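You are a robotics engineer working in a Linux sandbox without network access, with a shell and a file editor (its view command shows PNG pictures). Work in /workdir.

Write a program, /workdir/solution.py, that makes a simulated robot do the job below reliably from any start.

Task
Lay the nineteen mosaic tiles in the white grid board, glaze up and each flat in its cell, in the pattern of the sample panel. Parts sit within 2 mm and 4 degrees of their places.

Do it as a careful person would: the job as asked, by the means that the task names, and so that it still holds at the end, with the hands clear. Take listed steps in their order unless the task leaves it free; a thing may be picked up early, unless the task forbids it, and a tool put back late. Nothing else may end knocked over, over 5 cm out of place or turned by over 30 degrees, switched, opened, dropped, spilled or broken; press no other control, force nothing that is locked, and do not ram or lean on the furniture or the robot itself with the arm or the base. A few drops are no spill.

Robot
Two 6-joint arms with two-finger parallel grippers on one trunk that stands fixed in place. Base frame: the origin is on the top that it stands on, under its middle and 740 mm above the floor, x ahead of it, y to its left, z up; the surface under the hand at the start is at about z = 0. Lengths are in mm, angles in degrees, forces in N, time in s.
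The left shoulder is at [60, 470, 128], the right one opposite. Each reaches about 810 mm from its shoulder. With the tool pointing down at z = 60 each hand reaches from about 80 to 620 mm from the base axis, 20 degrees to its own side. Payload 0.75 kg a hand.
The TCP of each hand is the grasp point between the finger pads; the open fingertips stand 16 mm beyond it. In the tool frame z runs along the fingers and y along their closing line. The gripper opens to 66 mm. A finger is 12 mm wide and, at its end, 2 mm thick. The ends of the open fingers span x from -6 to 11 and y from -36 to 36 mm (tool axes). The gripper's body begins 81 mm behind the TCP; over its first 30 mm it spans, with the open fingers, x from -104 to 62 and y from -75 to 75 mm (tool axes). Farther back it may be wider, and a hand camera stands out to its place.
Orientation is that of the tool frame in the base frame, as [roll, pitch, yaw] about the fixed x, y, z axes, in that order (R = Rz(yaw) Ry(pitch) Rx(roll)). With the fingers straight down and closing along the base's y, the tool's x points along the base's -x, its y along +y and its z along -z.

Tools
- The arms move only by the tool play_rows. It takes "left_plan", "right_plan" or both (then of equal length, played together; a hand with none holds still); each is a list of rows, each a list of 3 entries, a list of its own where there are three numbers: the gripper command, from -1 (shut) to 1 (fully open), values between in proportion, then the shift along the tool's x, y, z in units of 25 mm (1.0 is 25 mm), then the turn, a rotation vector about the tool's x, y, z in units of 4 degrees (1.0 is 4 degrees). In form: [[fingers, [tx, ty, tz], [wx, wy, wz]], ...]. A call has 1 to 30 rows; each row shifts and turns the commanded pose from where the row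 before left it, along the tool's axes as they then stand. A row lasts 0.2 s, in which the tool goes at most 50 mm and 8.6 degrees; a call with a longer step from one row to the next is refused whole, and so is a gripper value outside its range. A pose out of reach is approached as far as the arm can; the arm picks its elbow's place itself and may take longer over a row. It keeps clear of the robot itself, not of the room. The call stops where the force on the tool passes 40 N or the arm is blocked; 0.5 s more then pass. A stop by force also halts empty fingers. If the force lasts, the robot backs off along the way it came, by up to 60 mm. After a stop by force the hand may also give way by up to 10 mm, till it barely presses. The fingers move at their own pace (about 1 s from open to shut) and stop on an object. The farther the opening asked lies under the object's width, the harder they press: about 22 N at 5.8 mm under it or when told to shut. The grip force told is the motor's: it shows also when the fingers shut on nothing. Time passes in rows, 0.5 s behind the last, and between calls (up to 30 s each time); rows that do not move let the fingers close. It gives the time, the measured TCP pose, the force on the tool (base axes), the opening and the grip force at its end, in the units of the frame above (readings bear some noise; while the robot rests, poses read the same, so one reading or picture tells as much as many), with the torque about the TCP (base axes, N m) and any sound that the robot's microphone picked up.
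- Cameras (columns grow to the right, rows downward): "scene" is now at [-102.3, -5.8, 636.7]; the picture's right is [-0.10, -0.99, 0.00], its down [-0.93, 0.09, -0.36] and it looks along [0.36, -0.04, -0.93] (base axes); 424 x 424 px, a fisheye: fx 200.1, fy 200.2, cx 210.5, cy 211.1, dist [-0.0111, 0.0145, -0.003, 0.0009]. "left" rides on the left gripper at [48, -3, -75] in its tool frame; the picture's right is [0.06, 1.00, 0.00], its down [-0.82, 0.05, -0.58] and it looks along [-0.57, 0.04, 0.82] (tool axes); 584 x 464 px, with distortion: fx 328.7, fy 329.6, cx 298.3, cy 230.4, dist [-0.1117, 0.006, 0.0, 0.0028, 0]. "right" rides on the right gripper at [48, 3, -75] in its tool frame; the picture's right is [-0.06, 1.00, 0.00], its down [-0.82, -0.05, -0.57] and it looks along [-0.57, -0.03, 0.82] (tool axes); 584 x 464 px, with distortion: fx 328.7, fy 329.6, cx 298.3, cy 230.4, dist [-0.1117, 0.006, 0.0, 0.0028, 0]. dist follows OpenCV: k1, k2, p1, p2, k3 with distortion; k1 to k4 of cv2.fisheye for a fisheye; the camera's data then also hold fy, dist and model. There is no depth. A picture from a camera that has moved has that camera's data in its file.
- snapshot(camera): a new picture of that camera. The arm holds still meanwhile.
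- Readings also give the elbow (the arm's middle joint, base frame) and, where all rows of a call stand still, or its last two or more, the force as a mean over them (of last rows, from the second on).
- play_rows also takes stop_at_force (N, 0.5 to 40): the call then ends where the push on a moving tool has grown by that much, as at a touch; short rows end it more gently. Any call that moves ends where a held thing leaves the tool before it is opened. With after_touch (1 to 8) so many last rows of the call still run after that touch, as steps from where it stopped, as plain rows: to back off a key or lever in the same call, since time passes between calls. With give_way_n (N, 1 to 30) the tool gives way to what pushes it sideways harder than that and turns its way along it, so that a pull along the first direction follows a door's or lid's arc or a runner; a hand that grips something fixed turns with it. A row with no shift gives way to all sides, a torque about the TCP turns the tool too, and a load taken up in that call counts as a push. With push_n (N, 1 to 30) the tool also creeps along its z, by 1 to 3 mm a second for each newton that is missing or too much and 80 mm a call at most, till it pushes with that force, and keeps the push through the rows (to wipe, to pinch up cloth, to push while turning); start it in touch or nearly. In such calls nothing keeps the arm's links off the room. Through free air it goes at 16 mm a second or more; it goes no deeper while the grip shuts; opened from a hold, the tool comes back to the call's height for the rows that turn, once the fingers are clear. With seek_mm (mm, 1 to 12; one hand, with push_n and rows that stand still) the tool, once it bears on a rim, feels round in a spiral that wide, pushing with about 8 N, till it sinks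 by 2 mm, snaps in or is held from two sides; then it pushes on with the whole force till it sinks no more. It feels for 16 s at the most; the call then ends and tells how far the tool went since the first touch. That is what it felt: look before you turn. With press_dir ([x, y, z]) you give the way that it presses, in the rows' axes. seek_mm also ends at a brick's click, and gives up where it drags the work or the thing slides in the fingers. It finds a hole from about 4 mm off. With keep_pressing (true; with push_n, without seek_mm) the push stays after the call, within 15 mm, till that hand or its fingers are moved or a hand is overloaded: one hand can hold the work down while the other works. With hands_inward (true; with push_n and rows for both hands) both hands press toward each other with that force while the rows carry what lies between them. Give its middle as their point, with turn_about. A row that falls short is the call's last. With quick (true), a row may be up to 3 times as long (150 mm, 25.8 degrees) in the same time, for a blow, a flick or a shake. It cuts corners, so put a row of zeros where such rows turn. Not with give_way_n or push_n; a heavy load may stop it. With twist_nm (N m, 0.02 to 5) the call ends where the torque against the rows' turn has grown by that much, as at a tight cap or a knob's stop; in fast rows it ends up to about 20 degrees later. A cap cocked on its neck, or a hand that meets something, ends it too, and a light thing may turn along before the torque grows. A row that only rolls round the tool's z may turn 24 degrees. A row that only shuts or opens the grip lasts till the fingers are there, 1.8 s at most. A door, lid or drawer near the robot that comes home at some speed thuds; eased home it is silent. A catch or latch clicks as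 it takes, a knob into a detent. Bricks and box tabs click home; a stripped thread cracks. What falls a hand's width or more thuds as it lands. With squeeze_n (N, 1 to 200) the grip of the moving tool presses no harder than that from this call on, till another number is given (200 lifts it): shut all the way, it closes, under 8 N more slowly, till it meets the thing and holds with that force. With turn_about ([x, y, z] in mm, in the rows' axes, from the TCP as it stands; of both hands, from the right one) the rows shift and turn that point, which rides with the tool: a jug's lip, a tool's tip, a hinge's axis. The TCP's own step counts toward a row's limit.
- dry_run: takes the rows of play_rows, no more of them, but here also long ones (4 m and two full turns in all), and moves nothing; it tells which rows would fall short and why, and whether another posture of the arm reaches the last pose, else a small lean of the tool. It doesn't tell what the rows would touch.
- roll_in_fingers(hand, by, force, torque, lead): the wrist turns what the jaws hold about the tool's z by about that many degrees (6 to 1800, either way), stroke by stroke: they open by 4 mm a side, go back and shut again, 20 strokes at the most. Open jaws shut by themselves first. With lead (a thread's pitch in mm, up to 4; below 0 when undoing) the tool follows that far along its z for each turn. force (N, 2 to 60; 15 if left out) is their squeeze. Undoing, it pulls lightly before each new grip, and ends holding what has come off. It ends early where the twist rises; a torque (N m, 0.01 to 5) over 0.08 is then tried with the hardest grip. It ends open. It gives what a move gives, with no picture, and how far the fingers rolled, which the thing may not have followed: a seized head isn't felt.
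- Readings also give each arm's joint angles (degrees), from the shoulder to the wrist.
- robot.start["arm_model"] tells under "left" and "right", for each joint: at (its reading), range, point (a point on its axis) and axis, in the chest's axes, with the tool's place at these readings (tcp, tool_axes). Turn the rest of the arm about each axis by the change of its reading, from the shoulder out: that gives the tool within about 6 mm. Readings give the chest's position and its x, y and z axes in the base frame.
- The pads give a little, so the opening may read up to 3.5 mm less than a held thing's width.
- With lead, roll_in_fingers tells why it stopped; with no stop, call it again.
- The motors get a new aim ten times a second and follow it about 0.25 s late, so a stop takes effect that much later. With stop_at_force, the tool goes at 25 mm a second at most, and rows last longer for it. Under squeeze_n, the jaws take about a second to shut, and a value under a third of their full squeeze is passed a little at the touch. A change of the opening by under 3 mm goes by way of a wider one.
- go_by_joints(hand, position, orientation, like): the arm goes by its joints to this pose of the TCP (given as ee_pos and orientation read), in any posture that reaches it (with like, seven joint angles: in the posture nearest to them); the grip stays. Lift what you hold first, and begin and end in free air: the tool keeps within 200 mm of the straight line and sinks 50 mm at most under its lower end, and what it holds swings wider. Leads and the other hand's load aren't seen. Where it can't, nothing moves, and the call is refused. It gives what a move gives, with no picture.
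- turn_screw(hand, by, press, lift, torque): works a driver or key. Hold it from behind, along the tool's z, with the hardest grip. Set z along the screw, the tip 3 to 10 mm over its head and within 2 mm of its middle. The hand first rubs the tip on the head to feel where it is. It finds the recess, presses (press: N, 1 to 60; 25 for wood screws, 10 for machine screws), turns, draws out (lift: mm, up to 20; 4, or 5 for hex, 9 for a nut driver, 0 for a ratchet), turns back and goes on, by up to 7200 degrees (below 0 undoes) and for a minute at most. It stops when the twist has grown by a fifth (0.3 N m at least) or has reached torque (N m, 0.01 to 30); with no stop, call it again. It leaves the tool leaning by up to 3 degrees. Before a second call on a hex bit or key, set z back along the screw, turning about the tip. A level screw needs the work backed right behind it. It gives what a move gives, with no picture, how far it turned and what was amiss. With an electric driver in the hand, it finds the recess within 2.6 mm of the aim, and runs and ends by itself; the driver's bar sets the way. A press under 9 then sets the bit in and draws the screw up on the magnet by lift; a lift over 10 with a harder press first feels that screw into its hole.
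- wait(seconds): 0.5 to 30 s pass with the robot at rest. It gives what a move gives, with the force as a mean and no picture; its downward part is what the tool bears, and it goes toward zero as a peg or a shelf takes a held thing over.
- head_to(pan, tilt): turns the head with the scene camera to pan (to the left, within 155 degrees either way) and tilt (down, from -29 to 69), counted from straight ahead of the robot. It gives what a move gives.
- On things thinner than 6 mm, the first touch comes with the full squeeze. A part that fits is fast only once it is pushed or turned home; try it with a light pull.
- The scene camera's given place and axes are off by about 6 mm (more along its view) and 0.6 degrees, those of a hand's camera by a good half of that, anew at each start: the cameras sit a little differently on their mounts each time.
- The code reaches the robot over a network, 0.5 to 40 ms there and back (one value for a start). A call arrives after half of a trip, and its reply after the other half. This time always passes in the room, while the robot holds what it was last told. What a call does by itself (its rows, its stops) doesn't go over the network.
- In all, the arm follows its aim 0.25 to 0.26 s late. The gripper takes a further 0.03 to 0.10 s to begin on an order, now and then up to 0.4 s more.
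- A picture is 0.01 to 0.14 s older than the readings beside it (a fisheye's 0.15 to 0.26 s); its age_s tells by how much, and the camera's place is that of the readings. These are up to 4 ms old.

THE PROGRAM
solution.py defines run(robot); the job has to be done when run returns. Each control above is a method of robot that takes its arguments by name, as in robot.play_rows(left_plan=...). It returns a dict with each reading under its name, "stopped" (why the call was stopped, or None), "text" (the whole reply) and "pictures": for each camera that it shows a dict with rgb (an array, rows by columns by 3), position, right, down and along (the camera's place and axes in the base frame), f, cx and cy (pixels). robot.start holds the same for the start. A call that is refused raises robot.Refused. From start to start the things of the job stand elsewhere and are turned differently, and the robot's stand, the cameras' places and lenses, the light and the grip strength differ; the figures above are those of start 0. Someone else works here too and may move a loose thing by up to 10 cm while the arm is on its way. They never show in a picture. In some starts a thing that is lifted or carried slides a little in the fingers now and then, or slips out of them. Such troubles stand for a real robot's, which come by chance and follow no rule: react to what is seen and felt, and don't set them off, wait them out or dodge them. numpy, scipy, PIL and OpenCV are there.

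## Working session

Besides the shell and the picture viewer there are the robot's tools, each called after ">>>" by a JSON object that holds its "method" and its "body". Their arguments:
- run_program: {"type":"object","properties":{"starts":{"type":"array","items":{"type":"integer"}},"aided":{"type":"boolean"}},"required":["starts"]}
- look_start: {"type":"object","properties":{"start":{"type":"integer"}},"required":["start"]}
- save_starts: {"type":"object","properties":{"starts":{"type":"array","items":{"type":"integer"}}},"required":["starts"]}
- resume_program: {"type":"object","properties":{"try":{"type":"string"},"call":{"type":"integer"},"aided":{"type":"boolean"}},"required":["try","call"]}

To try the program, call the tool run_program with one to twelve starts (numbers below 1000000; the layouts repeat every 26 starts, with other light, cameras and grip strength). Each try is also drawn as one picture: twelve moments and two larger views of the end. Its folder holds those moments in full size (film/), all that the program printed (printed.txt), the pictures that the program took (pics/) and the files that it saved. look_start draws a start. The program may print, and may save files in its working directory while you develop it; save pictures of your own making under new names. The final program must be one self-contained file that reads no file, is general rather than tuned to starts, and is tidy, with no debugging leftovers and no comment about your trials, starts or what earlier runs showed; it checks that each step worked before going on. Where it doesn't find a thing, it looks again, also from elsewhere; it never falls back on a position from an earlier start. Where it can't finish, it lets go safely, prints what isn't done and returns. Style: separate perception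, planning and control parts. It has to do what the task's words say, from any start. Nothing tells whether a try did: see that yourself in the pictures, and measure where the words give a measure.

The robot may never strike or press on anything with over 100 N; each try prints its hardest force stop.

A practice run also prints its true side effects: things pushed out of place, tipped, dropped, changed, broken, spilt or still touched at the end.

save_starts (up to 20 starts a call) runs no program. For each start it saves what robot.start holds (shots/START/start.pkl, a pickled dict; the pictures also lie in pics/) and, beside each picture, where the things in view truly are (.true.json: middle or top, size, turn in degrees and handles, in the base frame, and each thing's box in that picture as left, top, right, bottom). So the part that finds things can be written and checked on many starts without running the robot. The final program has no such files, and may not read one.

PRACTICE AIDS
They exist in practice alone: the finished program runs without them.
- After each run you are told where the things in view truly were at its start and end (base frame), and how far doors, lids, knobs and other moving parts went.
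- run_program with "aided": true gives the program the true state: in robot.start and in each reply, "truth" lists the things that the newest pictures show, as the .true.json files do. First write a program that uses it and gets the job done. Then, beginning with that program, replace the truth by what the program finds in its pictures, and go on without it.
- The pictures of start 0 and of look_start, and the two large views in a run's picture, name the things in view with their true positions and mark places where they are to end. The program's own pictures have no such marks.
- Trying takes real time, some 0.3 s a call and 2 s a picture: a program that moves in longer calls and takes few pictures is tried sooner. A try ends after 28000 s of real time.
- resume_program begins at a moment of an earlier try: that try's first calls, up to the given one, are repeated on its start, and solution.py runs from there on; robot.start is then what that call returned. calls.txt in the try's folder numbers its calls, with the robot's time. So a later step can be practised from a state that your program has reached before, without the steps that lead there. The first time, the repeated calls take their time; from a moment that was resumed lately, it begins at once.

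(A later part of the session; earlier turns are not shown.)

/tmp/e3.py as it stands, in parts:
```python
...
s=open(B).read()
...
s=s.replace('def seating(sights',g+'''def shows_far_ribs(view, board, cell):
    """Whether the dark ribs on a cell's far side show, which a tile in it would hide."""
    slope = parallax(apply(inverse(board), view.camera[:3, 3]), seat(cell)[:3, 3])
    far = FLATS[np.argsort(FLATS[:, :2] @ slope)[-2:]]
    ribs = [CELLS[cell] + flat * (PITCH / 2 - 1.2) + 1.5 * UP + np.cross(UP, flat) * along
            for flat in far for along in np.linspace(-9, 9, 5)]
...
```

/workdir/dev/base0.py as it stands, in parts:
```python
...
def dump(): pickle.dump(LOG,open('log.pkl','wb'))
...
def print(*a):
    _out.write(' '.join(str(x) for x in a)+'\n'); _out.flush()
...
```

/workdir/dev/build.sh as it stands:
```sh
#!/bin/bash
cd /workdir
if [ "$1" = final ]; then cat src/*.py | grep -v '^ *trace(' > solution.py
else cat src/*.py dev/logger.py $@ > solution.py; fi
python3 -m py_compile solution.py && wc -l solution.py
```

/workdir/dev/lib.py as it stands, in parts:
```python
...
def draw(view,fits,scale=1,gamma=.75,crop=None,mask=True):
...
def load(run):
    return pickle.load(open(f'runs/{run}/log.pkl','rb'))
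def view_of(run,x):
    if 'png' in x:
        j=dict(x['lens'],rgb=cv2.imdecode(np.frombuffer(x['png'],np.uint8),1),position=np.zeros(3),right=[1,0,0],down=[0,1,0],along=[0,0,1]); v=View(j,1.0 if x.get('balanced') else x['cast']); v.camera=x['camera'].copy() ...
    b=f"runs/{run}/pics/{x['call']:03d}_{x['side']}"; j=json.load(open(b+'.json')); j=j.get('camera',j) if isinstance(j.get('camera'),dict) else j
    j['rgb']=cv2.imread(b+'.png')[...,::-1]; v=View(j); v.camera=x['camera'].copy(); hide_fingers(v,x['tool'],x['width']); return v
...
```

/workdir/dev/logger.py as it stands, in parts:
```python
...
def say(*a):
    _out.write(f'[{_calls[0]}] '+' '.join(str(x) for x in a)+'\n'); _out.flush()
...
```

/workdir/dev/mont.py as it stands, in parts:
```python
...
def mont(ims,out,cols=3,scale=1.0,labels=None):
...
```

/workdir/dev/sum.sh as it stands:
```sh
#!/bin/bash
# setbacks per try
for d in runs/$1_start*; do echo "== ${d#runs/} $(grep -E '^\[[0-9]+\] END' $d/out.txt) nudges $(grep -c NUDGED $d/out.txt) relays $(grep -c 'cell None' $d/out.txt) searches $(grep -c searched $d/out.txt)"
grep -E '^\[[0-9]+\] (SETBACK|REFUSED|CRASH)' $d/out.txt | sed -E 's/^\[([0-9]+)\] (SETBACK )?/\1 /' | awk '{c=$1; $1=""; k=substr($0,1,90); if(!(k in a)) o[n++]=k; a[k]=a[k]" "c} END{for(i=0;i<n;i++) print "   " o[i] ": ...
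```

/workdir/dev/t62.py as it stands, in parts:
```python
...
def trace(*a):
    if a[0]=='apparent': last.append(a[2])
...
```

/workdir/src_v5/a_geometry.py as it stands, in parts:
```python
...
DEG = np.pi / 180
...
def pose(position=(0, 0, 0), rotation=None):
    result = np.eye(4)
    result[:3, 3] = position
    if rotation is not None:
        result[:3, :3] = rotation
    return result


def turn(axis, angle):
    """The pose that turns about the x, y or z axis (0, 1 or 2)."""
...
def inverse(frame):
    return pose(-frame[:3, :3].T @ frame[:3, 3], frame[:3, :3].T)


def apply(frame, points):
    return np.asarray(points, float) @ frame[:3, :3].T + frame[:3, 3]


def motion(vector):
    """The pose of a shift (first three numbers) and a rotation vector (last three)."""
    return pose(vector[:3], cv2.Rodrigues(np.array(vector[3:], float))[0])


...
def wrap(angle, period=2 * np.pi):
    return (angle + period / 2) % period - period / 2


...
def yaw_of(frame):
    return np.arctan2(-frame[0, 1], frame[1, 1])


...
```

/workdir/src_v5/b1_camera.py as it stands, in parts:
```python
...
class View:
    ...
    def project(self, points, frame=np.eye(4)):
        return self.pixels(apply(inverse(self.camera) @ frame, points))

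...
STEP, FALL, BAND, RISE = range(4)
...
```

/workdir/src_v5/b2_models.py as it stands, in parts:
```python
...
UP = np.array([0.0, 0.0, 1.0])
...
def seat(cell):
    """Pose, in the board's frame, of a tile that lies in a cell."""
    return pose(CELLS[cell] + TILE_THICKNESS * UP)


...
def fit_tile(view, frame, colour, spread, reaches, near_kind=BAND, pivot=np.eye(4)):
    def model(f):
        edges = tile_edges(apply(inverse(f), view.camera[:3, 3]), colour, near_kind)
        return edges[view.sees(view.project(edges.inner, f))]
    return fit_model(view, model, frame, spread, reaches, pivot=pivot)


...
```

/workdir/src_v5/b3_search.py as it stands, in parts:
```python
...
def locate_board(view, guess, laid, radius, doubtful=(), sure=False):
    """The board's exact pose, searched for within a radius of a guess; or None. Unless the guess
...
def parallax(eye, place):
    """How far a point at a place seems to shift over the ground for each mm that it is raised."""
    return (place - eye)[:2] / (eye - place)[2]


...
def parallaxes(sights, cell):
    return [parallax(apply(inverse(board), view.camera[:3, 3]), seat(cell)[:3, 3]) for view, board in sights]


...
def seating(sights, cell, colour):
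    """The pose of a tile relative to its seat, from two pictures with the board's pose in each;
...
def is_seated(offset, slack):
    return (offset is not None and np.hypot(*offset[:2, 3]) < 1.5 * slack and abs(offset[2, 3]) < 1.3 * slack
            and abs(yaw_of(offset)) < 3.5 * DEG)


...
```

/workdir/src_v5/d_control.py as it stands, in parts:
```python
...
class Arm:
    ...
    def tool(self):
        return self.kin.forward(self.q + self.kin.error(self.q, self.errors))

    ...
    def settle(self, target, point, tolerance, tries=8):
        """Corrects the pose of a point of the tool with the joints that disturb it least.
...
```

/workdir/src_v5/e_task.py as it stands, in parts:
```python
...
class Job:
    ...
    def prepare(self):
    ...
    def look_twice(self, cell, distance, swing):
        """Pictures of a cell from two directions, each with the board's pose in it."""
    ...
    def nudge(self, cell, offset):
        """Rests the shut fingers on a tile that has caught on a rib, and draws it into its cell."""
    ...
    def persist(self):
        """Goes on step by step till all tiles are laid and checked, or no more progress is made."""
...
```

```bash
cd /workdir && grep -h "SEATING 11 \|REVIEW" runs/017_start48/out.txt | cut -c1-150; awk '{n=substr($1,2)+0} n>=589&&n<=608' runs/017_start48/out.txt | cut -c1-150; cat > dev/t66.py <<'E'
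import glob,re,sys,numpy as np
np.set_printoptions(suppress=True,linewidth=200,precision=2)
R=[]
for f in sorted(glob.glob('runs/01[6-9]_start*/out.txt')):
    for l in open(f):
        m=re.match(r'\[(\d+)\] SEATING (\d+) (\w+) \[(.*?)\] \[(.*?)\] true \[(.*?)\] tilt (\d+)',l)
        if m: R.append((f[5:-8],int(m[1]),int(m[2]),m[3],np.array(m[4].split(),float),float(m[5].split()[2]),float(m[6].split(',')[2]),int(m[7])))
q=[0,1,10,50,90,99,100]
for c in ('white','green','blue','orange'):
    G=[r for r in R if r[6]==21 and r[7]==0 and r[3]==c]
    print(c,len(G),'xy',np.percentile([np.hypot(*r[4][:2]) for r in G],q),'z',np.percentile([r[4][2] for r in G],q))
for r in R:
    if not(r[6]==21 and r[7]==0): print(*r)
E
python3 dev/t66.py
```

```text
[78] SEATING 11 green [0.  0.  1.3] [ 0.   0.  -1.1] true [343.0, 90.0, 24.0] tilt 6
[548] REVIEW
[607] SEATING 11 green [1.6 0.2 0.6] [ 0.   0.  -1.1] true [343.0, 90.0, 24.0] tilt 6
[618] SEATING 11 green [-0.5 -0.3 -0.9] [ 0.   0.  -0.3] true [340.0, 89.0, 21.0] tilt 0
[590]   board fit 0.78 354 rival -0.33 offset 1.0
[590]   board [289.5 -11.9  16.1] 3.81 0.39
[592]   board fit 0.79 362 rival -0.26 offset 0.2
[592]   board [289.6 -11.8  16.1] 3.96 0.53
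[592]   apparent white 0.91 42 [0.3 0.3] 0.3
[592]   apparent white 0.75 42 [-0.8  0.7] 2.1
[592] SEATING 10 white [0.3 0.7 1.4] [0.  0.  1.2] true [317.0, 40.0, 21.0] tilt 0
[593]   opening 0 0.1
[596]   settled 1 0.97 [-0.  -0.9  1.4 -0.2  0.3  0. ]
[597] NUDGED [-1.1 -3.1 -0. ] [ 1.  -2.9 -1.3]
[601]   board fit 0.78 355 rival -0.32 offset 1.1
[601]   board [288.5 -11.9  15.8] 3.87 0.59
[603]   board fit 0.76 344 rival -0.31 offset 0.8
[603]   board [287.8 -11.4  16. ] 3.78 0.27
[603]   apparent white 0.89 42 [ 0.3 -0.4] 0.0
[603]   apparent white 0.8 42 [-0.1  0.2] 0.2
[603] SEATING 10 white [ 0.3 -0.5 -1.1] [0.  0.  0.1] true [317.0, 39.0, 21.0] tilt 0
[603]   apparent white 0.72 42 [-0.5  0.3] -0.1
[603]   apparent white 0.8 42 [-0.1  0.4] 0.7
[605]   board fit 0.76 251 rival -0.31 offset 0.5
[605]   board [288.1 -11.4  16. ] 3.72 0.51
[607]   board fit 0.77 253 rival -0.36 offset 0.8
[607]   board [287.4 -10.9  16.4] 3.58 0.38
[607]   apparent green 0.84 42 [1.9 0.3] -0.5
[607]   apparent green 0.64 42 [ 1.6 -0.4] -1.7
[607] SEATING 11 green [1.6 0.2 0.6] [ 0.   0.  -1.1] true [343.0, 90.0, 24.0] tilt 6
[608]   opening 0 0.0
white 245 xy [0.   0.04 0.16 0.4  0.71 1.03 1.3 ] z [-1.7 -1.5 -1.  -0.6 -0.1  2.1  2.6]
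green 245 xy [0.   0.   0.14 0.32 0.64 0.91 1.02] z [-1.3  -0.96 -0.7  -0.3   0.1   0.4   0.4 ]
blue 241 xy [0.   0.   0.2  0.45 0.91 1.21 1.52] z [-1.6  -1.2  -0.7  -0.2   0.3   0.86  1.2 ]
orange 42 xy [0.   0.04 0.14 0.36 0.6  0.72 0.72] z [-0.9  -0.9  -0.79 -0.4   0.    0.22  0.3 ]
016_start13 82 18 green [-0.4  0.2 -0.3] -0.2 20.0 0
016_start16 85 16 green [1.2 0.6 0.2] 0.3 5.0 0
016_start17 80 11 green [0.  0.1 0.8] -1.0 24.0 6
016_start17 110 6 blue [-0.7 -0.2 -0.6] -0.3 24.0 6
016_start17 131 2 green [-0.1 -0.1 -0.4] 0.6 24.0 6
016_start17 189 15 blue [ 1.3  0.2 -0.4] -2.4 24.0 6
016_start17 808 6 blue [-0.7 -0.4 -0.2] -0.3 24.0 6
016_start17 820 11 green [2.2 1.8 2.4] -0.5 24.0 6
016_start17 848 15 blue [5.9 3.4 4.1] -2.2 25.0 7
016_start18 105 18 green [-0.4  0.2 -0.2] -0.2 20.0 0
016_start2 95 16 green [ 0.4  0.4 -0.9] 0.2 20.0 0
016_start21 100 18 green [-0.3  0.5 -0.9] 0.2 20.0 0
016_start22 168 11 green [-0.4 -0.3 -0.6] -0.7 20.0 0
016_start22 194 6 blue [ 0.  -0.8 -0.8] -0.1 20.0 0
016_start23 81 18 green [-0.1  0.2 -0.8] -0.9 20.0 0
016_start9 119 18 green [ 0.1  0.2 -0.3] -0.3 20.0 0
016_start9 143 17 blue [-0.4 -0.1 -0. ] 0.4 20.0 0
017_start16 76 16 green [ 0.3  0.1 -0.8] -0.0 5.0 0
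017_start27 81 18 green [-0.6  0.3 -0.4] -0.1 20.0 0
017_start27 104 17 blue [ 0.   0.2 -0.2] -0.3 20.0 0
017_start29 78 18 green [-0.1  0.4 -0.7] -0.2 20.0 0
017_start29 99 17 blue [-0.8 -0.4 -0.7] -0.1 20.0 0
017_start35 83 18 green [-0.4  0.1 -0.4] -0.3 20.0 0
017_start35 103 17 blue [-0.   0.6 -0.3] -0.2 20.0 0
017_start40 105 18 green [-0.4  0.1 -0.3] 0.4 18.0 27
017_start40 126 15 blue [ 0.1  0.4 -0.4] 0.5 18.0 27
017_start44 105 18 green [-0.8  0.2 -0.4] -0.0 20.0 0
017_start47 378 5 white [-2.8  0.3  0.9] 0.6 24.0 6
017_start48 78 11 green [0.  0.  1.3] -1.1 24.0 6
017_start48 100 6 blue [-0.6 -0.5  0.2] 0.7 24.0 6
017_start48 122 2 green [-1.1 -0.6 -0.7] 0.2 24.0 6
017_start48 607 11 green [1.6 0.2 0.6] -1.1 24.0 6
017_start51 284 12 blue [-0.9  1.5  2.6] 2.8 24.0 5
```

```bash
cd /workdir && awk '{n=substr($1,2)+0} n>=66&&n<=78' runs/017_start48/out.txt | cut -c1-150; cat > dev/t67.py <<'E'
exec(open('dev/lib.py').read())
ims=[];labs=[]
for a in sys.argv[1:]:
    run,call=a.split(':'); L=load(run)['looks']; i=[k for k,x in enumerate(L) if x['call']==int(call)][0]; cell,col=L[i]['seating'][:2]
    for y in (L[i-1],L[i]):
        v=view_of(run,y); b=locate_board(v,y['board'],y['laid'],10,[cell]); p=b.frame@seat(cell)
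        f=fit_tile(v,p,col,[.001]*3+[1e-5]*3,(3,),FALL); c=v.project([0,0,0],p)
        x0,y0=int(np.clip(c[0]-80,0,584-160)),int(np.clip(c[1]-80,0,464-160))
        ims.append(draw(v,[f],3,crop=(x0,y0,x0+160,y0+160),mask=False)); labs.append(f"{run[9:]}:{y['call']} {parallax(apply(inverse(b.frame),v.camera[:3,3]),seat(cell)[:3,3])}")
mont(ims,'v/a.png',4,1,labs)
E
rm -f v/a.png; python3 dev/t67.py 017_start48:78 017_start48:607 017_start48:618 017_start51:284
```

```text
[66]   held fit 0.98 0.98 31
[66]   held tips [-0.4  0.1 -6.9] pitch -0.0 roll -0.0 yaw 0.1 w 50.0
[68]   held fit 0.97 0.97 31
[68]   held tips [-0.4  0.1 -6.9] pitch -0.0 roll -0.0 yaw 0.1 w 50.0
[68]   board fit 0.82 76 rival -0.05 offset 1.6
[68]   board [289.6 -10.3  17. ] 3.44 1.06
[68]   lay 0 [-2.  -0.4 32.3  0.2 -0.9  0.2]
[70]   settled 1 0.61 [-0.5 -0.   0.2 -0.   0.1 -0.1]
[71]   held fit 0.96 0.96 31
[71]   held tips [-0.4  0.1 -6.9] pitch -0.0 roll -0.0 yaw 0.1 w 50.0
[71]   board fit 0.79 58 rival -0.1 offset 0.4
[71]   board [289.1 -10.1  18.6] 3.35 1.52
[71]   lay 1 [ 0.7 -0.3 -0.4  0.7 -0.4  0.2]
[71] RELEASE [ 0.7 -0.3 -0.4  0.7 -0.4  0.2]
[72]   opening 55.5 54.9
[76]   board fit 0.89 172 rival -0.2 offset 0.9
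[76]   board [289.5 -11.2  16.4] 3.74 0.77
[78]   board fit 0.78 178 rival -0.16 offset 0.7
[78]   board [288.5 -10.6  16. ] 3.34 0.48
[78]   apparent green 0.86 42 [ 0.1 -0.2] -0.7
[78]   apparent green 0.63 42 [ 0.9 -0.4] -1.4
[78] SEATING 11 green [0.  0.  1.3] [ 0.   0.  -1.1] true [343.0, 90.0, 24.0] tilt 6
[78] MOVE 1 left blue [442.4 349.9  21.8] tilt 0 grip 0 0.0 0 cell 6 cost -0.8
```

View /workdir/v/a.png

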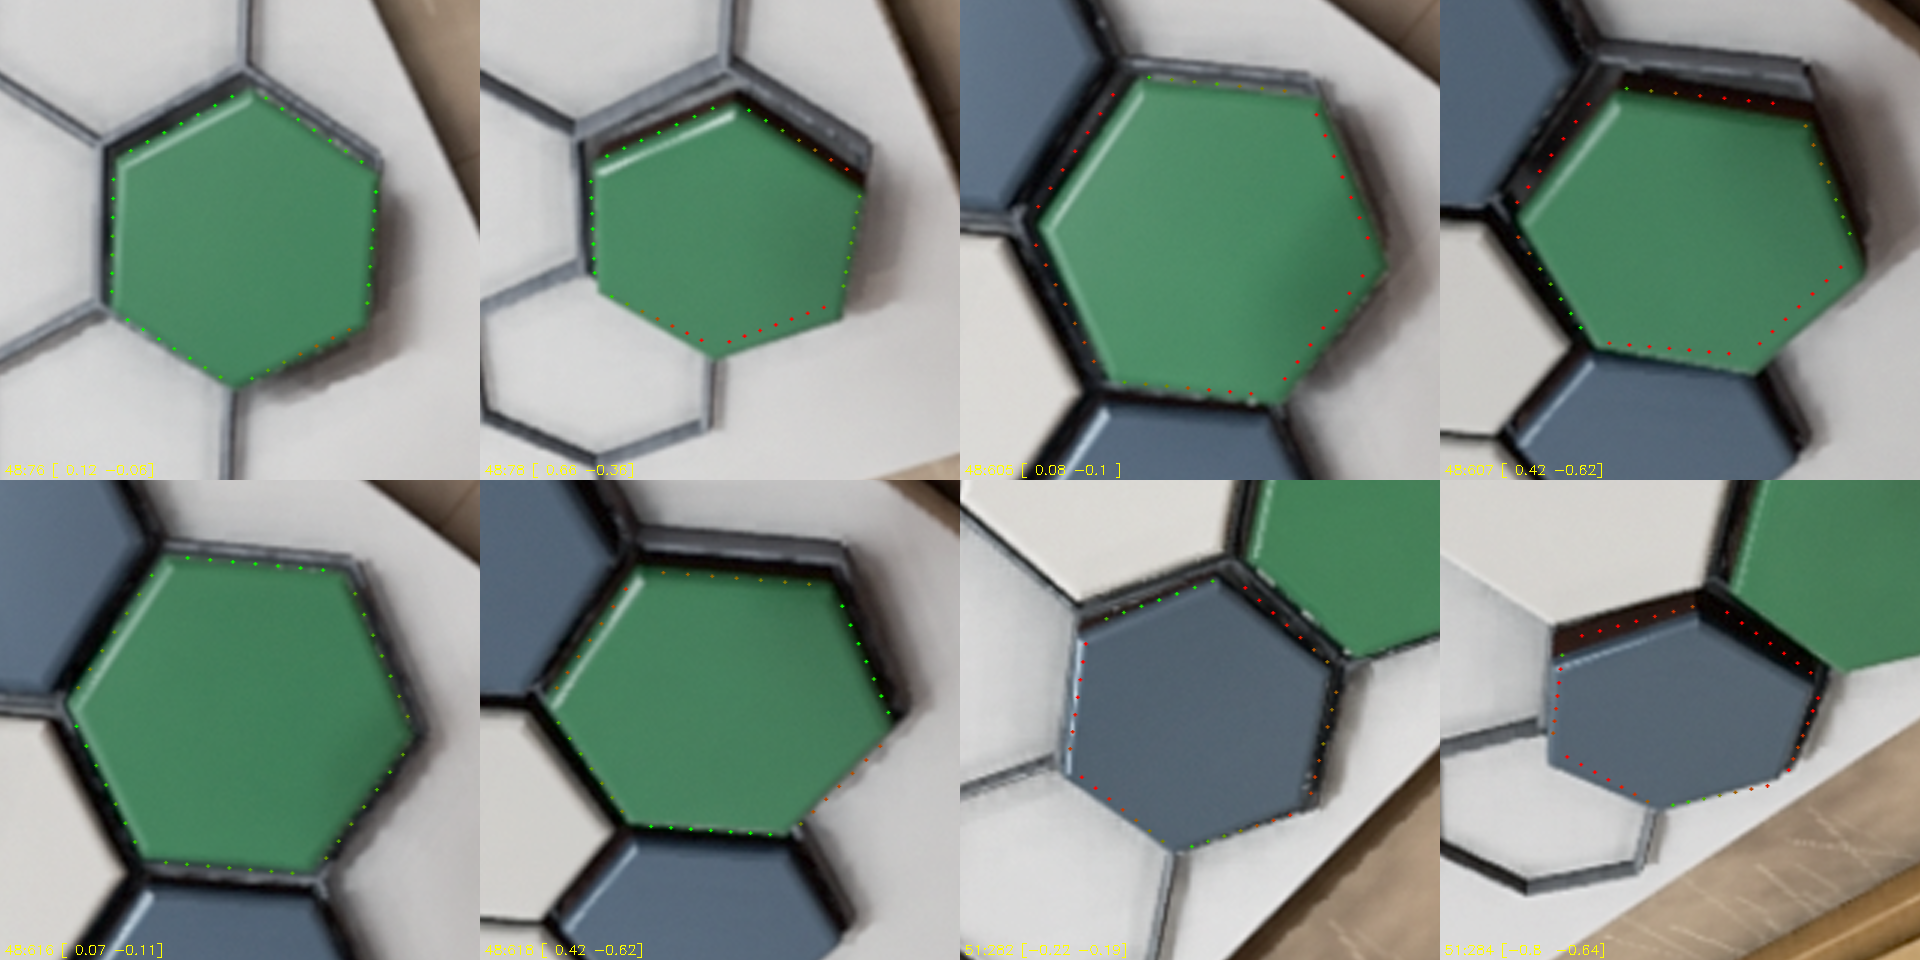

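```bash
cd /workdir && cat dev/t27.py dev/t33.py dev/exp7.py; python3 - <<'E'
import pickle
S=pickle.load(open('dev/seat.pkl','rb')); print(len(S)); s=S[0]; print(type(s), s.keys() if isinstance(s,dict) else [type(x) for x in s])
L=pickle.load(open('runs/017_start48/log.pkl','rb')); print(L['looks'][40]['truth'][:2])
E
```

```text
exec(open('dev/lib.py').read())
# dataset of seating looks with truth
D=[]
for run in sys.argv[1:]:
    for x in load(run)['looks']:
        if 'seating' in x:
            cell,colour,off,board=x['seating']; B=[t for t in x['truth'] if t['name']=='grid board']; p=(board@seat(cell))[:3,3]
            T=[t for t in x['truth'] if t['name']=='mosaic tile']; t=min(T,key=lambda t:np.linalg.norm(p[:2]-t['centre'][:2]))
            ok=np.linalg.norm(p[:2]-t['centre'][:2])<22
            x['true']=(t['centre'][2],t['tilt']) if ok else None; x['run']=run; x['truth']=None; D.append(x)
pickle.dump(D,open('dev/seat.pkl','wb'))
print(Counter((x['seating'][1],x['true'],x['seating'][2] is not None and is_seated(x['seating'][2],1.1)) for x in D))
exec(open('dev/lib.py').read())
R=[r for f in sorted(glob.glob('/tmp/disp_*.pkl')) for r in pickle.load(open(f,'rb'))]
for run in sorted({r['run'] for r in R}):
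  for c in GLAZES:
    Z=[];S=[]
    for cell in range(19):
        Q=[r for r in R if r['run']==run and r['colour']==c and r['cell']==cell and not r['fresh'] and r['score']>.55 and np.hypot(*r['eye'][:2])/r['eye'][2]<float(sys.argv[1])]
        S+=[r['score'] for r in Q]
        for a,b in itertools.combinations(Q,2):
            sa,sb=(-r['eye'][:2]/r['eye'][2] for r in(a,b)); d=sa-sb
            if np.linalg.norm(d)>float(sys.argv[2]):
                z=(a['off']-b['off'])[:2]@d/(d@d); o=(a['off'][:2]-z*sa+b['off'][:2]-z*sb)/2
                Z.append((z,np.linalg.norm(o)))
    if Z: Z=np.array(Z); print(run,c,len(Z),'z',Z[:,0].mean().round(2),Z[:,0].std().round(2),np.percentile(Z[:,0],[0,100]),'xy',np.percentile(Z[:,1],[50,90,100]),'score',np.percentile(S,[0,10,50]))
def _run(robot):
    job=Job(robot); arm=job.arms['left']; arm.anchor(tool_down((300,470,150),0)); kin=arm.kin
    rng=np.random.default_rng(int(abs(robot.start['left_ee_pos'][0]*10+robot.start['left_ee_pos'][1]*1000))); out=[]; t0=time.time()
    while len(out)<900 and time.time()-t0<420:
        r=rng.uniform(110,270); az=rng.uniform(-100,70)*DEG; z=rng.choice([5,20,40,60,100,150]); yaw=rng.uniform(-165,165)*DEG; pitch=rng.uniform(-35,35)*DEG
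        T=tool_down((60+r*np.cos(az),470+r*np.sin(az),z),az+yaw,pitch)@turn(0,rng.normal()*6*DEG)@pose(-FINGERTIP)
        if kin.leeway(kin.joints(T))<2*DEG: continue
        poses=kin.sweep(arm.aim,T,1000,60*DEG); rows=[]; a=arm.aim
        for p in poses:
            s=inverse(a)@p; rows.append([1,(s[:3,3]/25).tolist(),(rotation_vector(s)/(4*DEG)).tolist()]); a=p
        try: t=robot.dry_run(left_plan=rows)
        except robot.Refused as e: t={'text':'REFUSED '+str(e)}
        if not out: say(t)
        out.append((T,len(rows),t['text']))
    pickle.dump(out,open('dry.pkl','wb'))
110
<class 'dict'> dict_keys(['call', 'side', 'camera', 'tool', 'reading', 'width', 'opening', 'cast', 'truth', 'board', 'laid', 'notes', 'lens', 'png', 'seating', 'true', 'run'])
[{'name': 'grid board', 'centre': [292.0, -10.0, 10.0], 'size': [300.0, 280.0, 21.0], 'yaw': -176.0, 'tilt': 0, 'foot_top_z': [0.0, 21.0]}, {'name': 'mosaic tile', 'centre': [206.0, -404.0, 5.0], 'size': [51.0, 59.0, 10.0], 'yaw': 53.0, 'tilt': 0, 'foot_top_z': [0.0, 11.0]}]
```

```bash
cd /workdir && cat > dev/exp9.py <<'E'
_rng=np.random.default_rng(5); _let=Job.let_go; _lay=Job.lay; _in=[False]; _way=[None]
def lay(self,arm,cell):
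    _in[0]=True
    try: return _lay(self,arm,cell)
    finally: _in[0]=False
def let_go(self,arm):
    if _in[0]:
        a=_rng.uniform(0,6.283); r=_rng.uniform(1.6,3.4); _way[0]=r*np.array([np.cos(a),np.sin(a),0])
        h=self.load.held; t=arm.tool@h
        arm.settle(pose(_way[0])@t@turn(2,_rng.normal()*1.2*DEG)@inverse(h),h,(0.6,1.4,2.2*DEG,1.1*DEG),4)
        say('OFFSET',_way[0])
    _let(self,arm)
def bed_in(self,cell):
    colour=self.laid[cell]
    for k in range(4):
        for swing in ((None,_rng.uniform(-70,70)*DEG) if k==0 else (None,)):
            sights=self.look_twice(cell,160+15*_rng.integers(3),swing); off=seating(sights,cell,colour); trace('seating',cell,colour,off,self)
        p=(self.board@seat(cell))[:3,3]; T=[x for x in _truth[0] if x['name']=='mosaic tile' and np.linalg.norm(p[:2]-x['centre'][:2])<20]
        B=[x for x in _truth[0] if x['name']=='grid board']
        if T and B:
            if T[0]['tilt']<2 and T[0]['centre'][2]<22: break
            tb=pose(B[0]['centre'])@turn(2,yaw_of(self.board)); d=np.subtract(T[0]['centre'],(tb@seat(cell))[:3,3]); d[2]=0
            off=pose(self.board[:3,:3].T@d+2.5*UP)
        elif is_seated(off,.8) or off is None: break
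        if k<3: self.nudge(cell,off)
    self.unchecked.discard(cell)
def work(self): self.prepare(); self.persist()
Job.lay,Job.let_go,Job.bed_in,Job.work=lay,let_go,bed_in,work
E
dev/build.sh dev/exp9.py
```

```text
2031 solution.py
```

>>> {"method": "run_program", "body": {"starts": [16,48,17,24,47,6], "aided": true}}

```text
start 16: the program ran to its end; ended at 1115 s after 729 calls; force stops 0; side effects: none; picture: runs/018_start16/film.png
truly, at the start (base frame, mm): grid board middle [308.0, 77.0, 10.0], turned -6.0 degrees; mosaic tile middle [196.0, -384.0, 16.0], turned 44.0 degrees; mosaic tile middle [484.0, 530.0, 20.0], turned -106.0 degrees; mosaic tile middle [567.0, 360.0, 5.0], turned 134.0 degrees; mosaic tile middle [225.0, -299.0, 20.0], turned -78.0 degrees; mosaic tile middle [302.0, 593.0, 5.0], turned -138.0 degrees; mosaic tile middle [191.0, 389.0, 5.0], turned 58.0 degrees; mosaic tile middle [407.0, -429.0, 5.0], turned 176.0 degrees; mosaic tile middle [409.0, -262.0, 20.0], turned 27.0 degrees; mosaic tile middle [458.0, 447.0, 20.0], turned 162.0 degrees; mosaic tile middle [382.0, -154.0, 20.0], turned 26.0 degrees; mosaic tile middle [283.0, 505.0, 20.0], turned -91.0 degrees; mosaic tile middle [188.0, -206.0, 20.0], turned 130.0 degrees; mosaic tile middle [396.0, -349.0, 20.0], turned -161.0 degrees; mosaic tile middle [502.0, -247.0, 20.0], turned 141.0 degrees; mosaic tile middle [448.0, 319.0, 20.0], turned -19.0 degrees
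truly, at the end (base frame, mm): grid board middle [309.0, 77.0, 10.0], turned -6.0 degrees; mosaic tile middle [353.0, -24.0, 21.0], turned -6.0 degrees; mosaic tile middle [319.0, 173.0, 21.0], turned -67.0 degrees; mosaic tile middle [374.0, 167.0, 21.0], turned -6.0 degrees; mosaic tile middle [221.0, 38.0, 21.0], turned -65.0 degrees; mosaic tile middle [287.0, 128.0, 21.0], turned -66.0 degrees; mosaic tile middle [276.0, 33.0, 21.0], turned 54.0 degrees; mosaic tile middle [299.0, -18.0, 21.0], turned -126.0 degrees; mosaic tile middle [418.0, 66.0, 21.0], turned 114.0 degrees; mosaic tile middle [253.0, 83.0, 21.0], turned 114.0 degrees; mosaic tile middle [309.0, 78.0, 21.0], turned -6.0 degrees; mosaic tile middle [341.0, 122.0, 21.0], turned 173.0 degrees; mosaic tile middle [199.0, 88.0, 21.0], turned -6.0 degrees; mosaic tile middle [386.0, 22.0, 21.0], turned 174.0 degrees; mosaic tile middle [331.0, 27.0, 21.0], turned 174.0 degrees; mosaic tile middle [363.0, 71.0, 21.0], turned 174.0 degrees
All 19 tiles lie flat in their cells.

start 48: the program ran to its end; ended at 1092 s after 711 calls; force stops 1, the hardest at 40 N; side effects: none; picture: runs/018_start48/film.png
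truly, at the start (base frame, mm): grid board middle [292.0, -10.0, 10.0], turned -176.0 degrees; mosaic tile middle [206.0, -404.0, 5.0], turned 53.0 degrees; mosaic tile middle [524.0, 223.0, 13.0], turned 13.0 degrees; mosaic tile middle [358.0, 502.0, 5.0], turned 179.0 degrees; mosaic tile middle [185.0, -302.0, 5.0], turned 106.0 degrees; mosaic tile middle [450.0, 429.0, 20.0], turned -69.0 degrees; mosaic tile middle [185.0, 371.0, 5.0], turned -142.0 degrees; mosaic tile middle [558.0, -367.0, 20.0], turned 71.0 degrees; mosaic tile middle [334.0, -413.0, 20.0], turned 67.0 degrees; mosaic tile middle [365.0, 300.0, 20.0], turned -70.0 degrees; mosaic tile middle [581.0, -218.0, 20.0], turned 172.0 degrees; mosaic tile middle [251.0, 196.0, 20.0], turned 79.0 degrees; mosaic tile middle [258.0, -222.0, 20.0], turned -75.0 degrees; mosaic tile middle [340.0, -513.0, 5.0], turned 81.0 degrees; mosaic tile middle [434.0, -339.0, 20.0], turned 133.0 degrees; mosaic tile middle [549.0, 398.0, 5.0], turned -79.0 degrees
truly, at the end (base frame, mm): grid board middle [291.0, -9.0, 10.0], turned -176.0 degrees; mosaic tile middle [243.0, -109.0, 21.0], turned 4.0 degrees; mosaic tile middle [298.0, -105.0, 21.0], turned 64.0 degrees; mosaic tile middle [340.0, 90.0, 21.0], turned -116.0 degrees; mosaic tile middle [371.0, 44.0, 21.0], turned -56.0 degrees; mosaic tile middle [316.0, 40.0, 21.0], turned -176.0 degrees; mosaic tile middle [268.0, -59.0, 21.0], turned -56.0 degrees; mosaic tile middle [377.0, -52.0, 21.0], turned -56.0 degrees; mosaic tile middle [182.0, -17.0, 21.0], turned -55.0 degrees; mosaic tile middle [347.0, -6.0, 21.0], turned -116.0 degrees; mosaic tile middle [291.0, -9.0, 21.0], turned -56.0 degrees; mosaic tile middle [236.0, -13.0,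 21.0], turned 64.0 degrees; mosaic tile middle [401.0, -2.0, 21.0], turned 124.0 degrees; mosaic tile middle [212.0, -62.0, 21.0], turned 123.0 degrees; mosaic tile middle [322.0, -55.0, 21.0], turned 123.0 degrees; mosaic tile middle [261.0, 37.0, 21.0], turned 125.0 degrees
All 19 tiles lie flat in their cells.

start 17: the program ran to its end; ended at 1074 s after 700 calls; force stops 0; side effects: none; picture: runs/018_start17/film.png
truly, at the start (base frame, mm): grid board middle [257.0, 111.0, 10.0], turned 4.0 degrees; mosaic tile middle [193.0, -347.0, 20.0], turned -114.0 degrees; mosaic tile middle [225.0, 336.0, 20.0], turned -176.0 degrees; mosaic tile middle [319.0, -263.0, 20.0], turned -75.0 degrees; mosaic tile middle [139.0, 326.0, 5.0], turned -90.0 degrees; mosaic tile middle [350.0, -402.0, 5.0], turned 59.0 degrees; mosaic tile middle [531.0, -279.0, 20.0], turned 165.0 degrees; mosaic tile middle [519.0, -111.0, 20.0], turned -46.0 degrees; mosaic tile middle [209.0, 544.0, 20.0], turned 129.0 degrees; mosaic tile middle [213.0, -98.0, 20.0], turned 20.0 degrees; mosaic tile middle [410.0, -305.0, 20.0], turned -96.0 degrees; mosaic tile middle [418.0, -171.0, 20.0], turned -37.0 degrees; mosaic tile middle [193.0, -206.0, 20.0], turned -171.0 degrees; mosaic tile middle [218.0, 417.0, 20.0], turned -15.0 degrees; mosaic tile middle [323.0, -147.0, 20.0], turned 149.0 degrees; firing batt middle [366.0, -218.0, 8.0], turned -90.0 degrees
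truly, at the end (base frame, mm): grid board middle [257.0, 111.0, 10.0], turned 4.0 degrees; mosaic tile middle [209.0, 11.0, 21.0], turned 4.0 degrees; mosaic tile middle [336.0, 165.0, 21.0], turned 4.0 degrees; mosaic tile middle [304.0, 211.0, 21.0], turned -116.0 degrees; mosaic tile middle [344.0, 70.0, 21.0], turned -175.0 degrees; mosaic tile middle [281.0, 160.0, 21.0], turned -116.0 degrees; mosaic tile middle [288.0, 65.0, 21.0], turned -115.0 degrees; mosaic tile middle [264.0, 15.0, 21.0], turned 64.0 degrees; mosaic tile middle [319.0, 19.0, 21.0], turned -175.0 degrees; mosaic tile middle [226.0, 156.0, 21.0], turned 65.0 degrees; mosaic tile middle [258.0, 110.0, 21.0], turned -116.0 degrees; mosaic tile middle [203.0, 107.0, 21.0], turned 5.0 degrees; mosaic tile middle [368.0, 119.0, 21.0], turned -116.0 degrees; mosaic tile middle [179.0, 56.0, 21.0], turned -55.0 degrees; mosaic tile middle [233.0, 61.0, 21.0], turned 4.0 degrees; mosaic tile middle [312.0, 115.0, 21.0], turned -55.0 degrees
All 19 tiles lie flat in their cells.

start 24: the program ran to its end; ended at 1208 s after 771 calls; force stops 0; side effects: none; picture: runs/018_start24/film.png
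truly, at the start (base frame, mm): grid board middle [345.0, 100.0, 10.0], turned -90.0 degrees; mosaic tile middle [249.0, -310.0, 14.0], turned 42.0 degrees; mosaic tile middle [219.0, 507.0, 14.0], turned -120.0 degrees; mosaic tile middle [448.0, -169.0, 20.0], turned 68.0 degrees; mosaic tile middle [285.0, 427.0, 20.0], turned -177.0 degrees; mosaic tile middle [563.0, -128.0, 20.0], turned 41.0 degrees; mosaic tile middle [574.0, -323.0, 20.0], turned 105.0 degrees; mosaic tile middle [188.0, 375.0, 5.0], turned 144.0 degrees; mosaic tile middle [313.0, -220.0, 20.0], turned -105.0 degrees; mosaic tile middle [409.0, 322.0, 20.0], turned 150.0 degrees; mosaic tile middle [193.0, -130.0, 5.0], turned -89.0 degrees; mosaic tile middle [470.0, -322.0, 20.0], turned -122.0 degrees; mosaic tile middle [552.0, -226.0, 20.0], turned 60.0 degrees; mosaic tile middle [325.0, 587.0, 5.0], turned -147.0 degrees; mosaic tile middle [317.0, -121.0, 20.0], turned 156.0 degrees; mosaic tile middle [577.0, 395.0, 5.0], turned 3.0 degrees
truly, at the end (base frame, mm): grid board middle [346.0, 101.0, 10.0], turned -91.0 degrees; mosaic tile middle [250.0, 46.0, 21.0], turned -151.0 degrees; mosaic tile middle [395.0, 183.0, 21.0], turned 149.0 degrees; mosaic tile middle [346.0, 211.0, 21.0], turned 90.0 degrees; mosaic tile middle [393.0, 18.0, 21.0], turned -30.0 degrees; mosaic tile middle [393.0, 128.0, 21.0], turned 89.0 degrees; mosaic tile middle [299.0, 129.0, 21.0], turned -91.0 degrees; mosaic tile middle [441.0, 99.0, 21.0], turned 29.0 degrees; mosaic tile middle [441.0, 44.0, 21.0], turned -151.0 degrees; mosaic tile middle [392.0, 73.0, 21.0], turned 89.0 degrees; mosaic tile middle [345.0, 101.0, 21.0], turned 149.0 degrees; mosaic tile middle [297.0, 74.0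, 21.0], turned 149.0 degrees; mosaic tile middle [441.0, 155.0, 21.0], turned 90.0 degrees; mosaic tile middle [297.0, 19.0, 21.0], turned 29.0 degrees; mosaic tile middle [345.0, 46.0, 21.0], turned 89.0 degrees; mosaic tile middle [346.0, 156.0, 21.0], turned -151.0 degrees
solution.py:655: RuntimeWarning: invalid value encountered in sqrt
  stretch = axes * np.sqrt(spreads / moments["m00"]) @ axes.T / (0.527 * TILE_RADIUS)
All 19 tiles lie flat in their cells.

start 47: the program ran to its end; ended at 1034 s after 710 calls; force stops 0; side effects: none; picture: runs/018_start47/film.png
truly, at the start (base frame, mm): grid board middle [322.0, 20.0, 10.0], turned -87.0 degrees; mosaic tile middle [296.0, -418.0, 20.0], turned -12.0 degrees; mosaic tile middle [309.0, 464.0, 20.0], turned 138.0 degrees; mosaic tile middle [482.0, 528.0, 5.0], turned 49.0 degrees; mosaic tile middle [366.0, -223.0, 20.0], turned 170.0 degrees; mosaic tile middle [186.0, 289.0, 5.0], turned 66.0 degrees; mosaic tile middle [569.0, 212.0, 5.0], turned -77.0 degrees; mosaic tile middle [269.0, -267.0, 5.0], turned 129.0 degrees; mosaic tile middle [538.0, -292.0, 20.0], turned 22.0 degrees; mosaic tile middle [429.0, 441.0, 20.0], turned -44.0 degrees; mosaic tile middle [436.0, -245.0, 20.0], turned 165.0 degrees; mosaic tile middle [461.0, 247.0, 20.0], turned -53.0 degrees; mosaic tile middle [434.0, -367.0, 20.0], turned -77.0 degrees; mosaic tile middle [575.0, -511.0, 20.0], turned -80.0 degrees; mosaic tile middle [436.0, -545.0, 5.0], turned 36.0 degrees; mosaic tile middle [216.0, 473.0, 5.0], turned 15.0 degrees
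truly, at the end (base frame, mm): grid board middle [322.0, 20.0, 10.0], turned -86.0 degrees; mosaic tile middle [231.0, -41.0, 21.0], turned -27.0 degrees; mosaic tile middle [365.0, 106.0, 21.0], turned -146.0 degrees; mosaic tile middle [315.0, 130.0, 21.0], turned 154.0 degrees; mosaic tile middle [418.0, 26.0, 21.0], turned 93.0 degrees; mosaic tile middle [369.0, 50.0, 21.0], turned 154.0 degrees; mosaic tile middle [372.0, -4.0, 21.0], turned -86.0 degrees; mosaic tile middle [227.0, 14.0, 21.0], turned 154.0 degrees; mosaic tile middle [224.0, 70.0, 21.0], turned -146.0 degrees; mosaic tile middle [318.0, 75.0, 21.0], turned -146.0 degrees; mosaic tile middle [323.0, 20.0, 21.0], turned 154.0 degrees; mosaic tile middle [273.0, 45.0, 21.0], turned -27.0 degrees; mosaic tile middle [421.0, -30.0, 21.0], turned -27.0 degrees; mosaic tile middle [280.0, -66.0, 21.0], turned -147.0 degrees; mosaic tile middle [326.0, -35.0, 21.0], turned 33.0 degrees; mosaic tile middle [276.0, -10.0, 21.0], turned -26.0 degrees
All 19 tiles lie flat in their cells.

start 6: the program ran to its end; ended at 1205 s after 757 calls; force stops 0; side effects: none; picture: runs/018_start6/film.png
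truly, at the start (base frame, mm): grid board middle [363.0, 96.0, 10.0], turned -90.0 degrees; mosaic tile middle [283.0, -313.0, 20.0], turned -100.0 degrees; mosaic tile middle [448.0, 584.0, 5.0], turned 89.0 degrees; mosaic tile middle [547.0, 338.0, 5.0], turned -160.0 degrees; mosaic tile middle [370.0, -139.0, 20.0], turned -97.0 degrees; mosaic tile middle [523.0, 526.0, 14.0], turned 0.0 degrees; mosaic tile middle [318.0, 306.0, 20.0], turned 85.0 degrees; mosaic tile middle [198.0, -318.0, 5.0], turned 92.0 degrees; mosaic tile middle [275.0, -111.0, 20.0], turned 45.0 degrees; mosaic tile middle [268.0, 603.0, 5.0], turned 115.0 degrees; mosaic tile middle [509.0, -359.0, 20.0], turned -147.0 degrees; mosaic tile middle [422.0, 296.0, 20.0], turned 28.0 degrees; mosaic tile middle [468.0, -142.0, 20.0], turned -167.0 degrees; mosaic tile middle [311.0, -398.0, 5.0], turned -69.0 degrees; mosaic tile middle [639.0, -163.0, 5.0], turned 55.0 degrees; mosaic tile middle [199.0, 452.0, 5.0], turned -50.0 degrees
truly, at the end (base frame, mm): grid board middle [363.0, 96.0, 10.0], turned -90.0 degrees; mosaic tile middle [363.0, -14.0, 21.0], turned -151.0 degrees; mosaic tile middle [315.0, 179.0, 21.0], turned -150.0 degrees; mosaic tile middle [267.0, 151.0, 21.0], turned -30.0 degrees; mosaic tile middle [267.0, 96.0, 21.0], turned -150.0 degrees; mosaic tile middle [315.0, 69.0, 21.0], turned 150.0 degrees; mosaic tile middle [315.0, 124.0, 21.0], turned -30.0 degrees; mosaic tile middle [411.0, 13.0, 21.0], turned -30.0 degrees; mosaic tile middle [458.0, 151.0, 21.0], turned 30.0 degrees; mosaic tile middle [363.0, 151.0, 21.0], turned 30.0 degrees; mosaic tile middle [362.0, 96.0, 21.0], turned 30.0 degrees; mosaic tile middle [410.0, 124.0, 21.0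], turned -30.0 degrees; mosaic tile middle [268.0, 40.0, 21.0], turned -30.0 degrees; mosaic tile middle [316.0, 14.0, 21.0], turned -30.0 degrees; mosaic tile middle [363.0, 40.0, 21.0], turned 90.0 degrees; mosaic tile middle [410.0, 69.0, 21.0], turned -151.0 degrees
All 19 tiles lie flat in their cells.
```

```bash
cd /workdir && dev/sum.sh 018 | cut -c1-150; grep -h -B8 "force on\|by force\|N (" runs/018_start48/out.txt | cut -c1-250 | head -24; cat > dev/t68.py <<'E'
exec(open('dev/lib.py').read())
D=[]
for run in sys.argv[2:]:
    L=load(run)['looks']
    for i,x in enumerate(L):
        if 'seating' not in x or 'seating' in L[i-1] or not x['truth']: continue
        cell,colour,off,board=x['seating']; p=(board@seat(cell))[:3,3]
        T=[t for t in x['truth'] if t['name']=='mosaic tile' and np.linalg.norm(p[:2]-t['centre'][:2])<22]
        B=[t for t in x['truth'] if t['name']=='grid board']
        if not T or not B: continue
        t=T[0]; tb=pose(B[0]['centre'])@turn(2,yaw_of(board)); d=tb[:3,:3].T@np.subtract(t['centre'],(tb@seat(cell))[:3,3]); d[2]=t['centre'][2]-21
        if run<'018' and t['tilt']<2 and i%3: continue
        rec=[]
        for y,b in ((L[i-1],x['board']),(x,board)): rec.append(({k:y[k] for k in('png','lens','camera','tool','width','cast','balanced','call','laid')},b))
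        D.append(dict(run=run,call=x['call'],cell=cell,colour=colour,old=off,true=d,tilt=t['tilt'],yaw=wrap(t['yaw']-B[0]['yaw'],60),rec=rec))
pickle.dump(D,open(sys.argv[1],'wb'))
print(Counter((d['colour'],d['tilt']>1 or d['true'][2]>1,bool(is_seated(d['old'],1))) for d in D))
E
python3 dev/t68.py dev/pairs.pkl $(cd runs; ls -d 013_* 017_* 018_*)
```

```text
== 018_start16 [729] END 19 934 s real 91 s cpu nudges 8 relays 0 searches 1
== 018_start17 [700] END 19 882 s real 80 s cpu nudges 3 relays 0 searches 1
== 018_start24 [771] END 19 968 s real 103 s cpu nudges 8 relays 0 searches 1
    lay: the right arm was stopped: stopped in row 7 (right hand): the held thing left the to: 358
    the right arm was stopped: stopped in row 7 (right hand): the held thing left the tool; t: 358
    the fingers don't get down beside a tile: 465
== 018_start47 [710] END 19 875 s real 80 s cpu nudges 4 relays 0 searches 2
    lay: the left arm was stopped: stopped in row 9 (left hand): the held thing left the tool: 61
    the left arm was stopped: stopped in row 9 (left hand): the held thing left the tool; the: 61
    a tile can't be made out from close by: 357
    a tile is no longer where it was: 360
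    lay: the left arm was stopped: stopped in row 14 (left hand): the held thing left the too: 461
    the left arm was stopped: stopped in row 14 (left hand): the held thing left the tool; th: 461
== 018_start48 [711] END 19 898 s real 80 s cpu nudges 4 relays 0 searches 1
    the left arm was stopped: stopped in row 1 (left hand): the force on the tool passed its : 528
== 018_start6 [757] END 19 983 s real 101 s cpu nudges 6 relays 1 searches 1
[518]   apparent white 0.98 42 [0.  0.5] -0.0
[518]   apparent white 0.9 42 [-0.2  0.5] -0.2
[518] SEATING 13 white [ 0.   0.5 -0.4] [ 0.   0.  -0.1] true [323.0, -55.0, 21.0] tilt 0
[518] MOVE 14 left white [182.4 369.5  13.5] tilt 0 grip 10 0.0 0 cell 8 cost 2.4
[522]   tile white [182.4 369.7  11.4] 0 d 168 err [-2.6 -1.2  1.1] true tilt 0
[522]   aim 1.3 1.3 35 0 1
[524]   near [-1.3  1.2 -0.9] 0.3 [182.7 369.6  11.1]
[525]   down [-1.2  0.5  3.9]
[526] TEXT left joints allow a turn about the tool's z of: [30.0, -50.0] | stops so far: 1, the hardest at 40 N | stopped in row 1 (left hand): the force on the tool passed its limit at 40 N (the readings are from after the stop); the commanded pose 
[528] SETBACK the left arm was stopped: stopped in row 1 (left hand): the force on the tool passed its limit at 40 N (the readings are from after the stop); the commanded pose is now the measured one
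Counter({('white', np.False_, True): 146, ('green', np.False_, True): 91, ('blue', np.False_, True): 88, ('white', True, False): 26, ('orange', np.False_, True): 25, ('green', True, False): 20, ('blue', True, False): 18, ('white', np.False_, False): 5, ('white', True, True): 2, ('orange', True, False): 2, ('orange', np.False_, False): 1, ('blue', np.False_, False): 1, ('green', True, True): 1, ('blue', True, True): 1})
```

```bash
cd /workdir && cat > dev/t69.py <<'E'
exec(open('dev/lib.py').read())
D=pickle.load(open('dev/pairs.pkl','rb'))
WAYS=[np.array([np.cos(a),np.sin(a),0]) for a in np.arange(12)*30*DEG]
RESTS=[np.eye(4)]+[motion(np.r_[2.2*w+2.6*UP,5.6*DEG*np.cross(w,UP)]) for w in WAYS]
def hyp(sights,cell,colour):
    out=[]
    for rest in RESTS:
        fits=[fit_tile(v,b@seat(cell)@rest,colour,[1.2,1.2,.1,.004,.004,.05],(5,3,3),FALL) for v,b in sights]
        offs=[inverse(b@seat(cell))@f.frame for (v,b),f in zip(sights,fits)]
        out.append([np.r_[f.score,len(f.edges),o[:2,3],yaw_of(o)] for f,o in zip(fits,offs)])
    return np.array(out)
k=int(sys.argv[1]); R=[]
for d in D[k::2]:
    sights=[(view_of(d['run'],y),b) for y,b in d['rec']]
    R.append(dict({a:b for a,b in d.items() if a!='rec'},H=hyp(sights,d['cell'],d['colour']),slopes=parallaxes(sights,d['cell'])))
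pickle.dump(R,open(f'dev/h{k}.pkl','wb'))
E
time (python3 dev/t69.py 0 & python3 dev/t69.py 1; wait)
cat > dev/t70.py <<'E'
exec(open('dev/lib.py').read())
R=sum((pickle.load(open(f'dev/h{k}.pkl','rb')) for k in (0,1)),[])
C=[r for r in R if r['tilt']>1 or r['true'][2]>1]; S=[r for r in R if not(r['tilt']>1 or r['true'][2]>1)]
print('true offsets',sorted((round(np.hypot(*r['true'][:2]),1),r['true'][2],r['tilt']) for r in C).__repr__().replace('np.float64',''))
WAYS=np.array([[0,0]]+[[np.cos(a),np.sin(a)] for a in np.arange(12)*30*DEG])
def merit(r,k1,k2):
    H=r['H']; gap=np.linalg.norm(H[:,0,2:4]-H[:,1,2:4],axis=1); m=H[:,:,2:4].mean(1)
    out=np.maximum(1.3-(m*WAYS).sum(1),0); out[0]=max(np.linalg.norm(m[0])-1.0,0)
    return H[:,:,0].mean(1)-k1*gap**2-k2*out**2
q=[0,1,5,50,95,99,100]
for k1,k2 in ((0,0),(.02,0),(.02,.05),(.05,.05),(.05,.1),(.02,.15)):
    f=lambda r:(lambda m:m[1:].max()-m[0])(merit(r,k1,k2))
    print(k1,k2,'seated',np.percentile([f(r) for r in S],q),'cocked',np.sort([f(r) for r in C])[:12])
E
python3 dev/t70.py
```

```text
true offsets [((1.0), (3.0), 5), ((1.4), (3.0), 5), ((1.4), (3.0), 5), ((1.6), (3.0), 5), ((1.6), (3.0), 5), ((1.6), (3.0), 5), ((1.7), (3.0), 5), ((1.7), (3.0), 5), ((1.7), (3.0), 5), ((1.8), (3.0), 5), ((2.0), (3.0), 6), ((2.0), (3.0), 6), ((2.2), (3.0), 5), ((2.2), (3.0), 5), ((2.2), (3.0), 5), ((2.2), (3.0), 6), ((2.2), (3.0), 6), ((2.2), (3.0), 6), ((2.2), (3.0), 6), ((2.2), (3.0), 6), ((2.3), (3.0), 6), ((2.4), (3.0), 6), ((2.4), (3.0), 6), ((2.5), (3.0), 6), ((2.5), (3.0), 6), ((2.5), (3.0), 6), ((2.5), (3.0), 6), ((2.5), (3.0), 6), ((2.5), (3.0), 6), ((2.6), (3.0), 6), ((2.6), (3.0), 6), ((2.6), (3.0), 6), ((2.7), (3.0), 6), ((2.7), (3.0), 6), ((2.8), (3.0), 6), ((2.9), (3.0), 6), ((2.9), (3.0), 6), ((2.9), (3.0), 6), ((3.0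), (3.0), 6), ((3.1), (3.0), 6), ((3.1), (3.0), 6), ((3.2), (3.0), 6), ((3.2), (3.0), 6), ((3.2), (3.0), 6), ((3.2), (3.0), 6), ((3.3), (3.0), 6), ((3.3), (3.0), 6), ((3.3), (3.0), 6), ((3.4), (3.0), 6), ((3.4), (3.0), 6), ((3.5), (3.0), 6), ((3.5), (3.0), 6), ((3.5), (3.0), 6), ((3.5), (3.0), 6), ((3.5), (3.0), 6), ((3.5), (3.0), 6), ((3.6), (3.0), 6), ((3.6), (3.0), 6), ((3.7), (3.0), 6), ((3.7), (3.0), 6), ((3.7), (3.0), 6), ((3.8), (3.0), 6), ((4.1), (3.0), 6), ((4.2), (3.0), 6), ((4.4), (3.0), 6), ((4.4), (3.0), 6), ((4.6), (3.0), 6), ((4.6), (3.0), 6), ((4.6), (3.0), 6), ((5.8), (4.0), 7)]
0 0 seated [-0.34 -0.27 -0.24 -0.14  0.    0.06  0.21] cocked [0.01 0.06 0.06 0.07 0.07 0.07 0.08 0.08 0.08 0.11 0.11 0.12]
0.02 0 seated [-0.41 -0.34 -0.31 -0.2  -0.05  0.04  0.22] cocked [0.06 0.07 0.08 0.08 0.08 0.08 0.09 0.1  0.1  0.12 0.13 0.14]
0.02 0.05 seated [-0.41 -0.39 -0.34 -0.24 -0.1  -0.    0.1 ] cocked [0.06 0.06 0.07 0.07 0.1  0.11 0.11 0.14 0.16 0.18 0.19 0.2 ]
0.05 0.05 seated [-0.49 -0.46 -0.42 -0.29 -0.12 -0.02  0.11] cocked [0.05 0.06 0.07 0.07 0.1  0.11 0.15 0.18 0.19 0.2  0.2  0.21]
0.05 0.1 seated [-0.56 -0.51 -0.47 -0.32 -0.15 -0.07 -0.  ] cocked [-0.07  0.05  0.05  0.06  0.09  0.09  0.15  0.16  0.17  0.24  0.24  0.24]
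0.02 0.15 seated [-0.51 -0.46 -0.39 -0.28 -0.15 -0.08 -0.04] cocked [-0.15  0.03  0.05  0.06  0.1   0.1   0.11  0.13  0.16  0.18  0.21  0.22]
real	1m1.329s
user	1m56.943s
sys	0m2.978s
```

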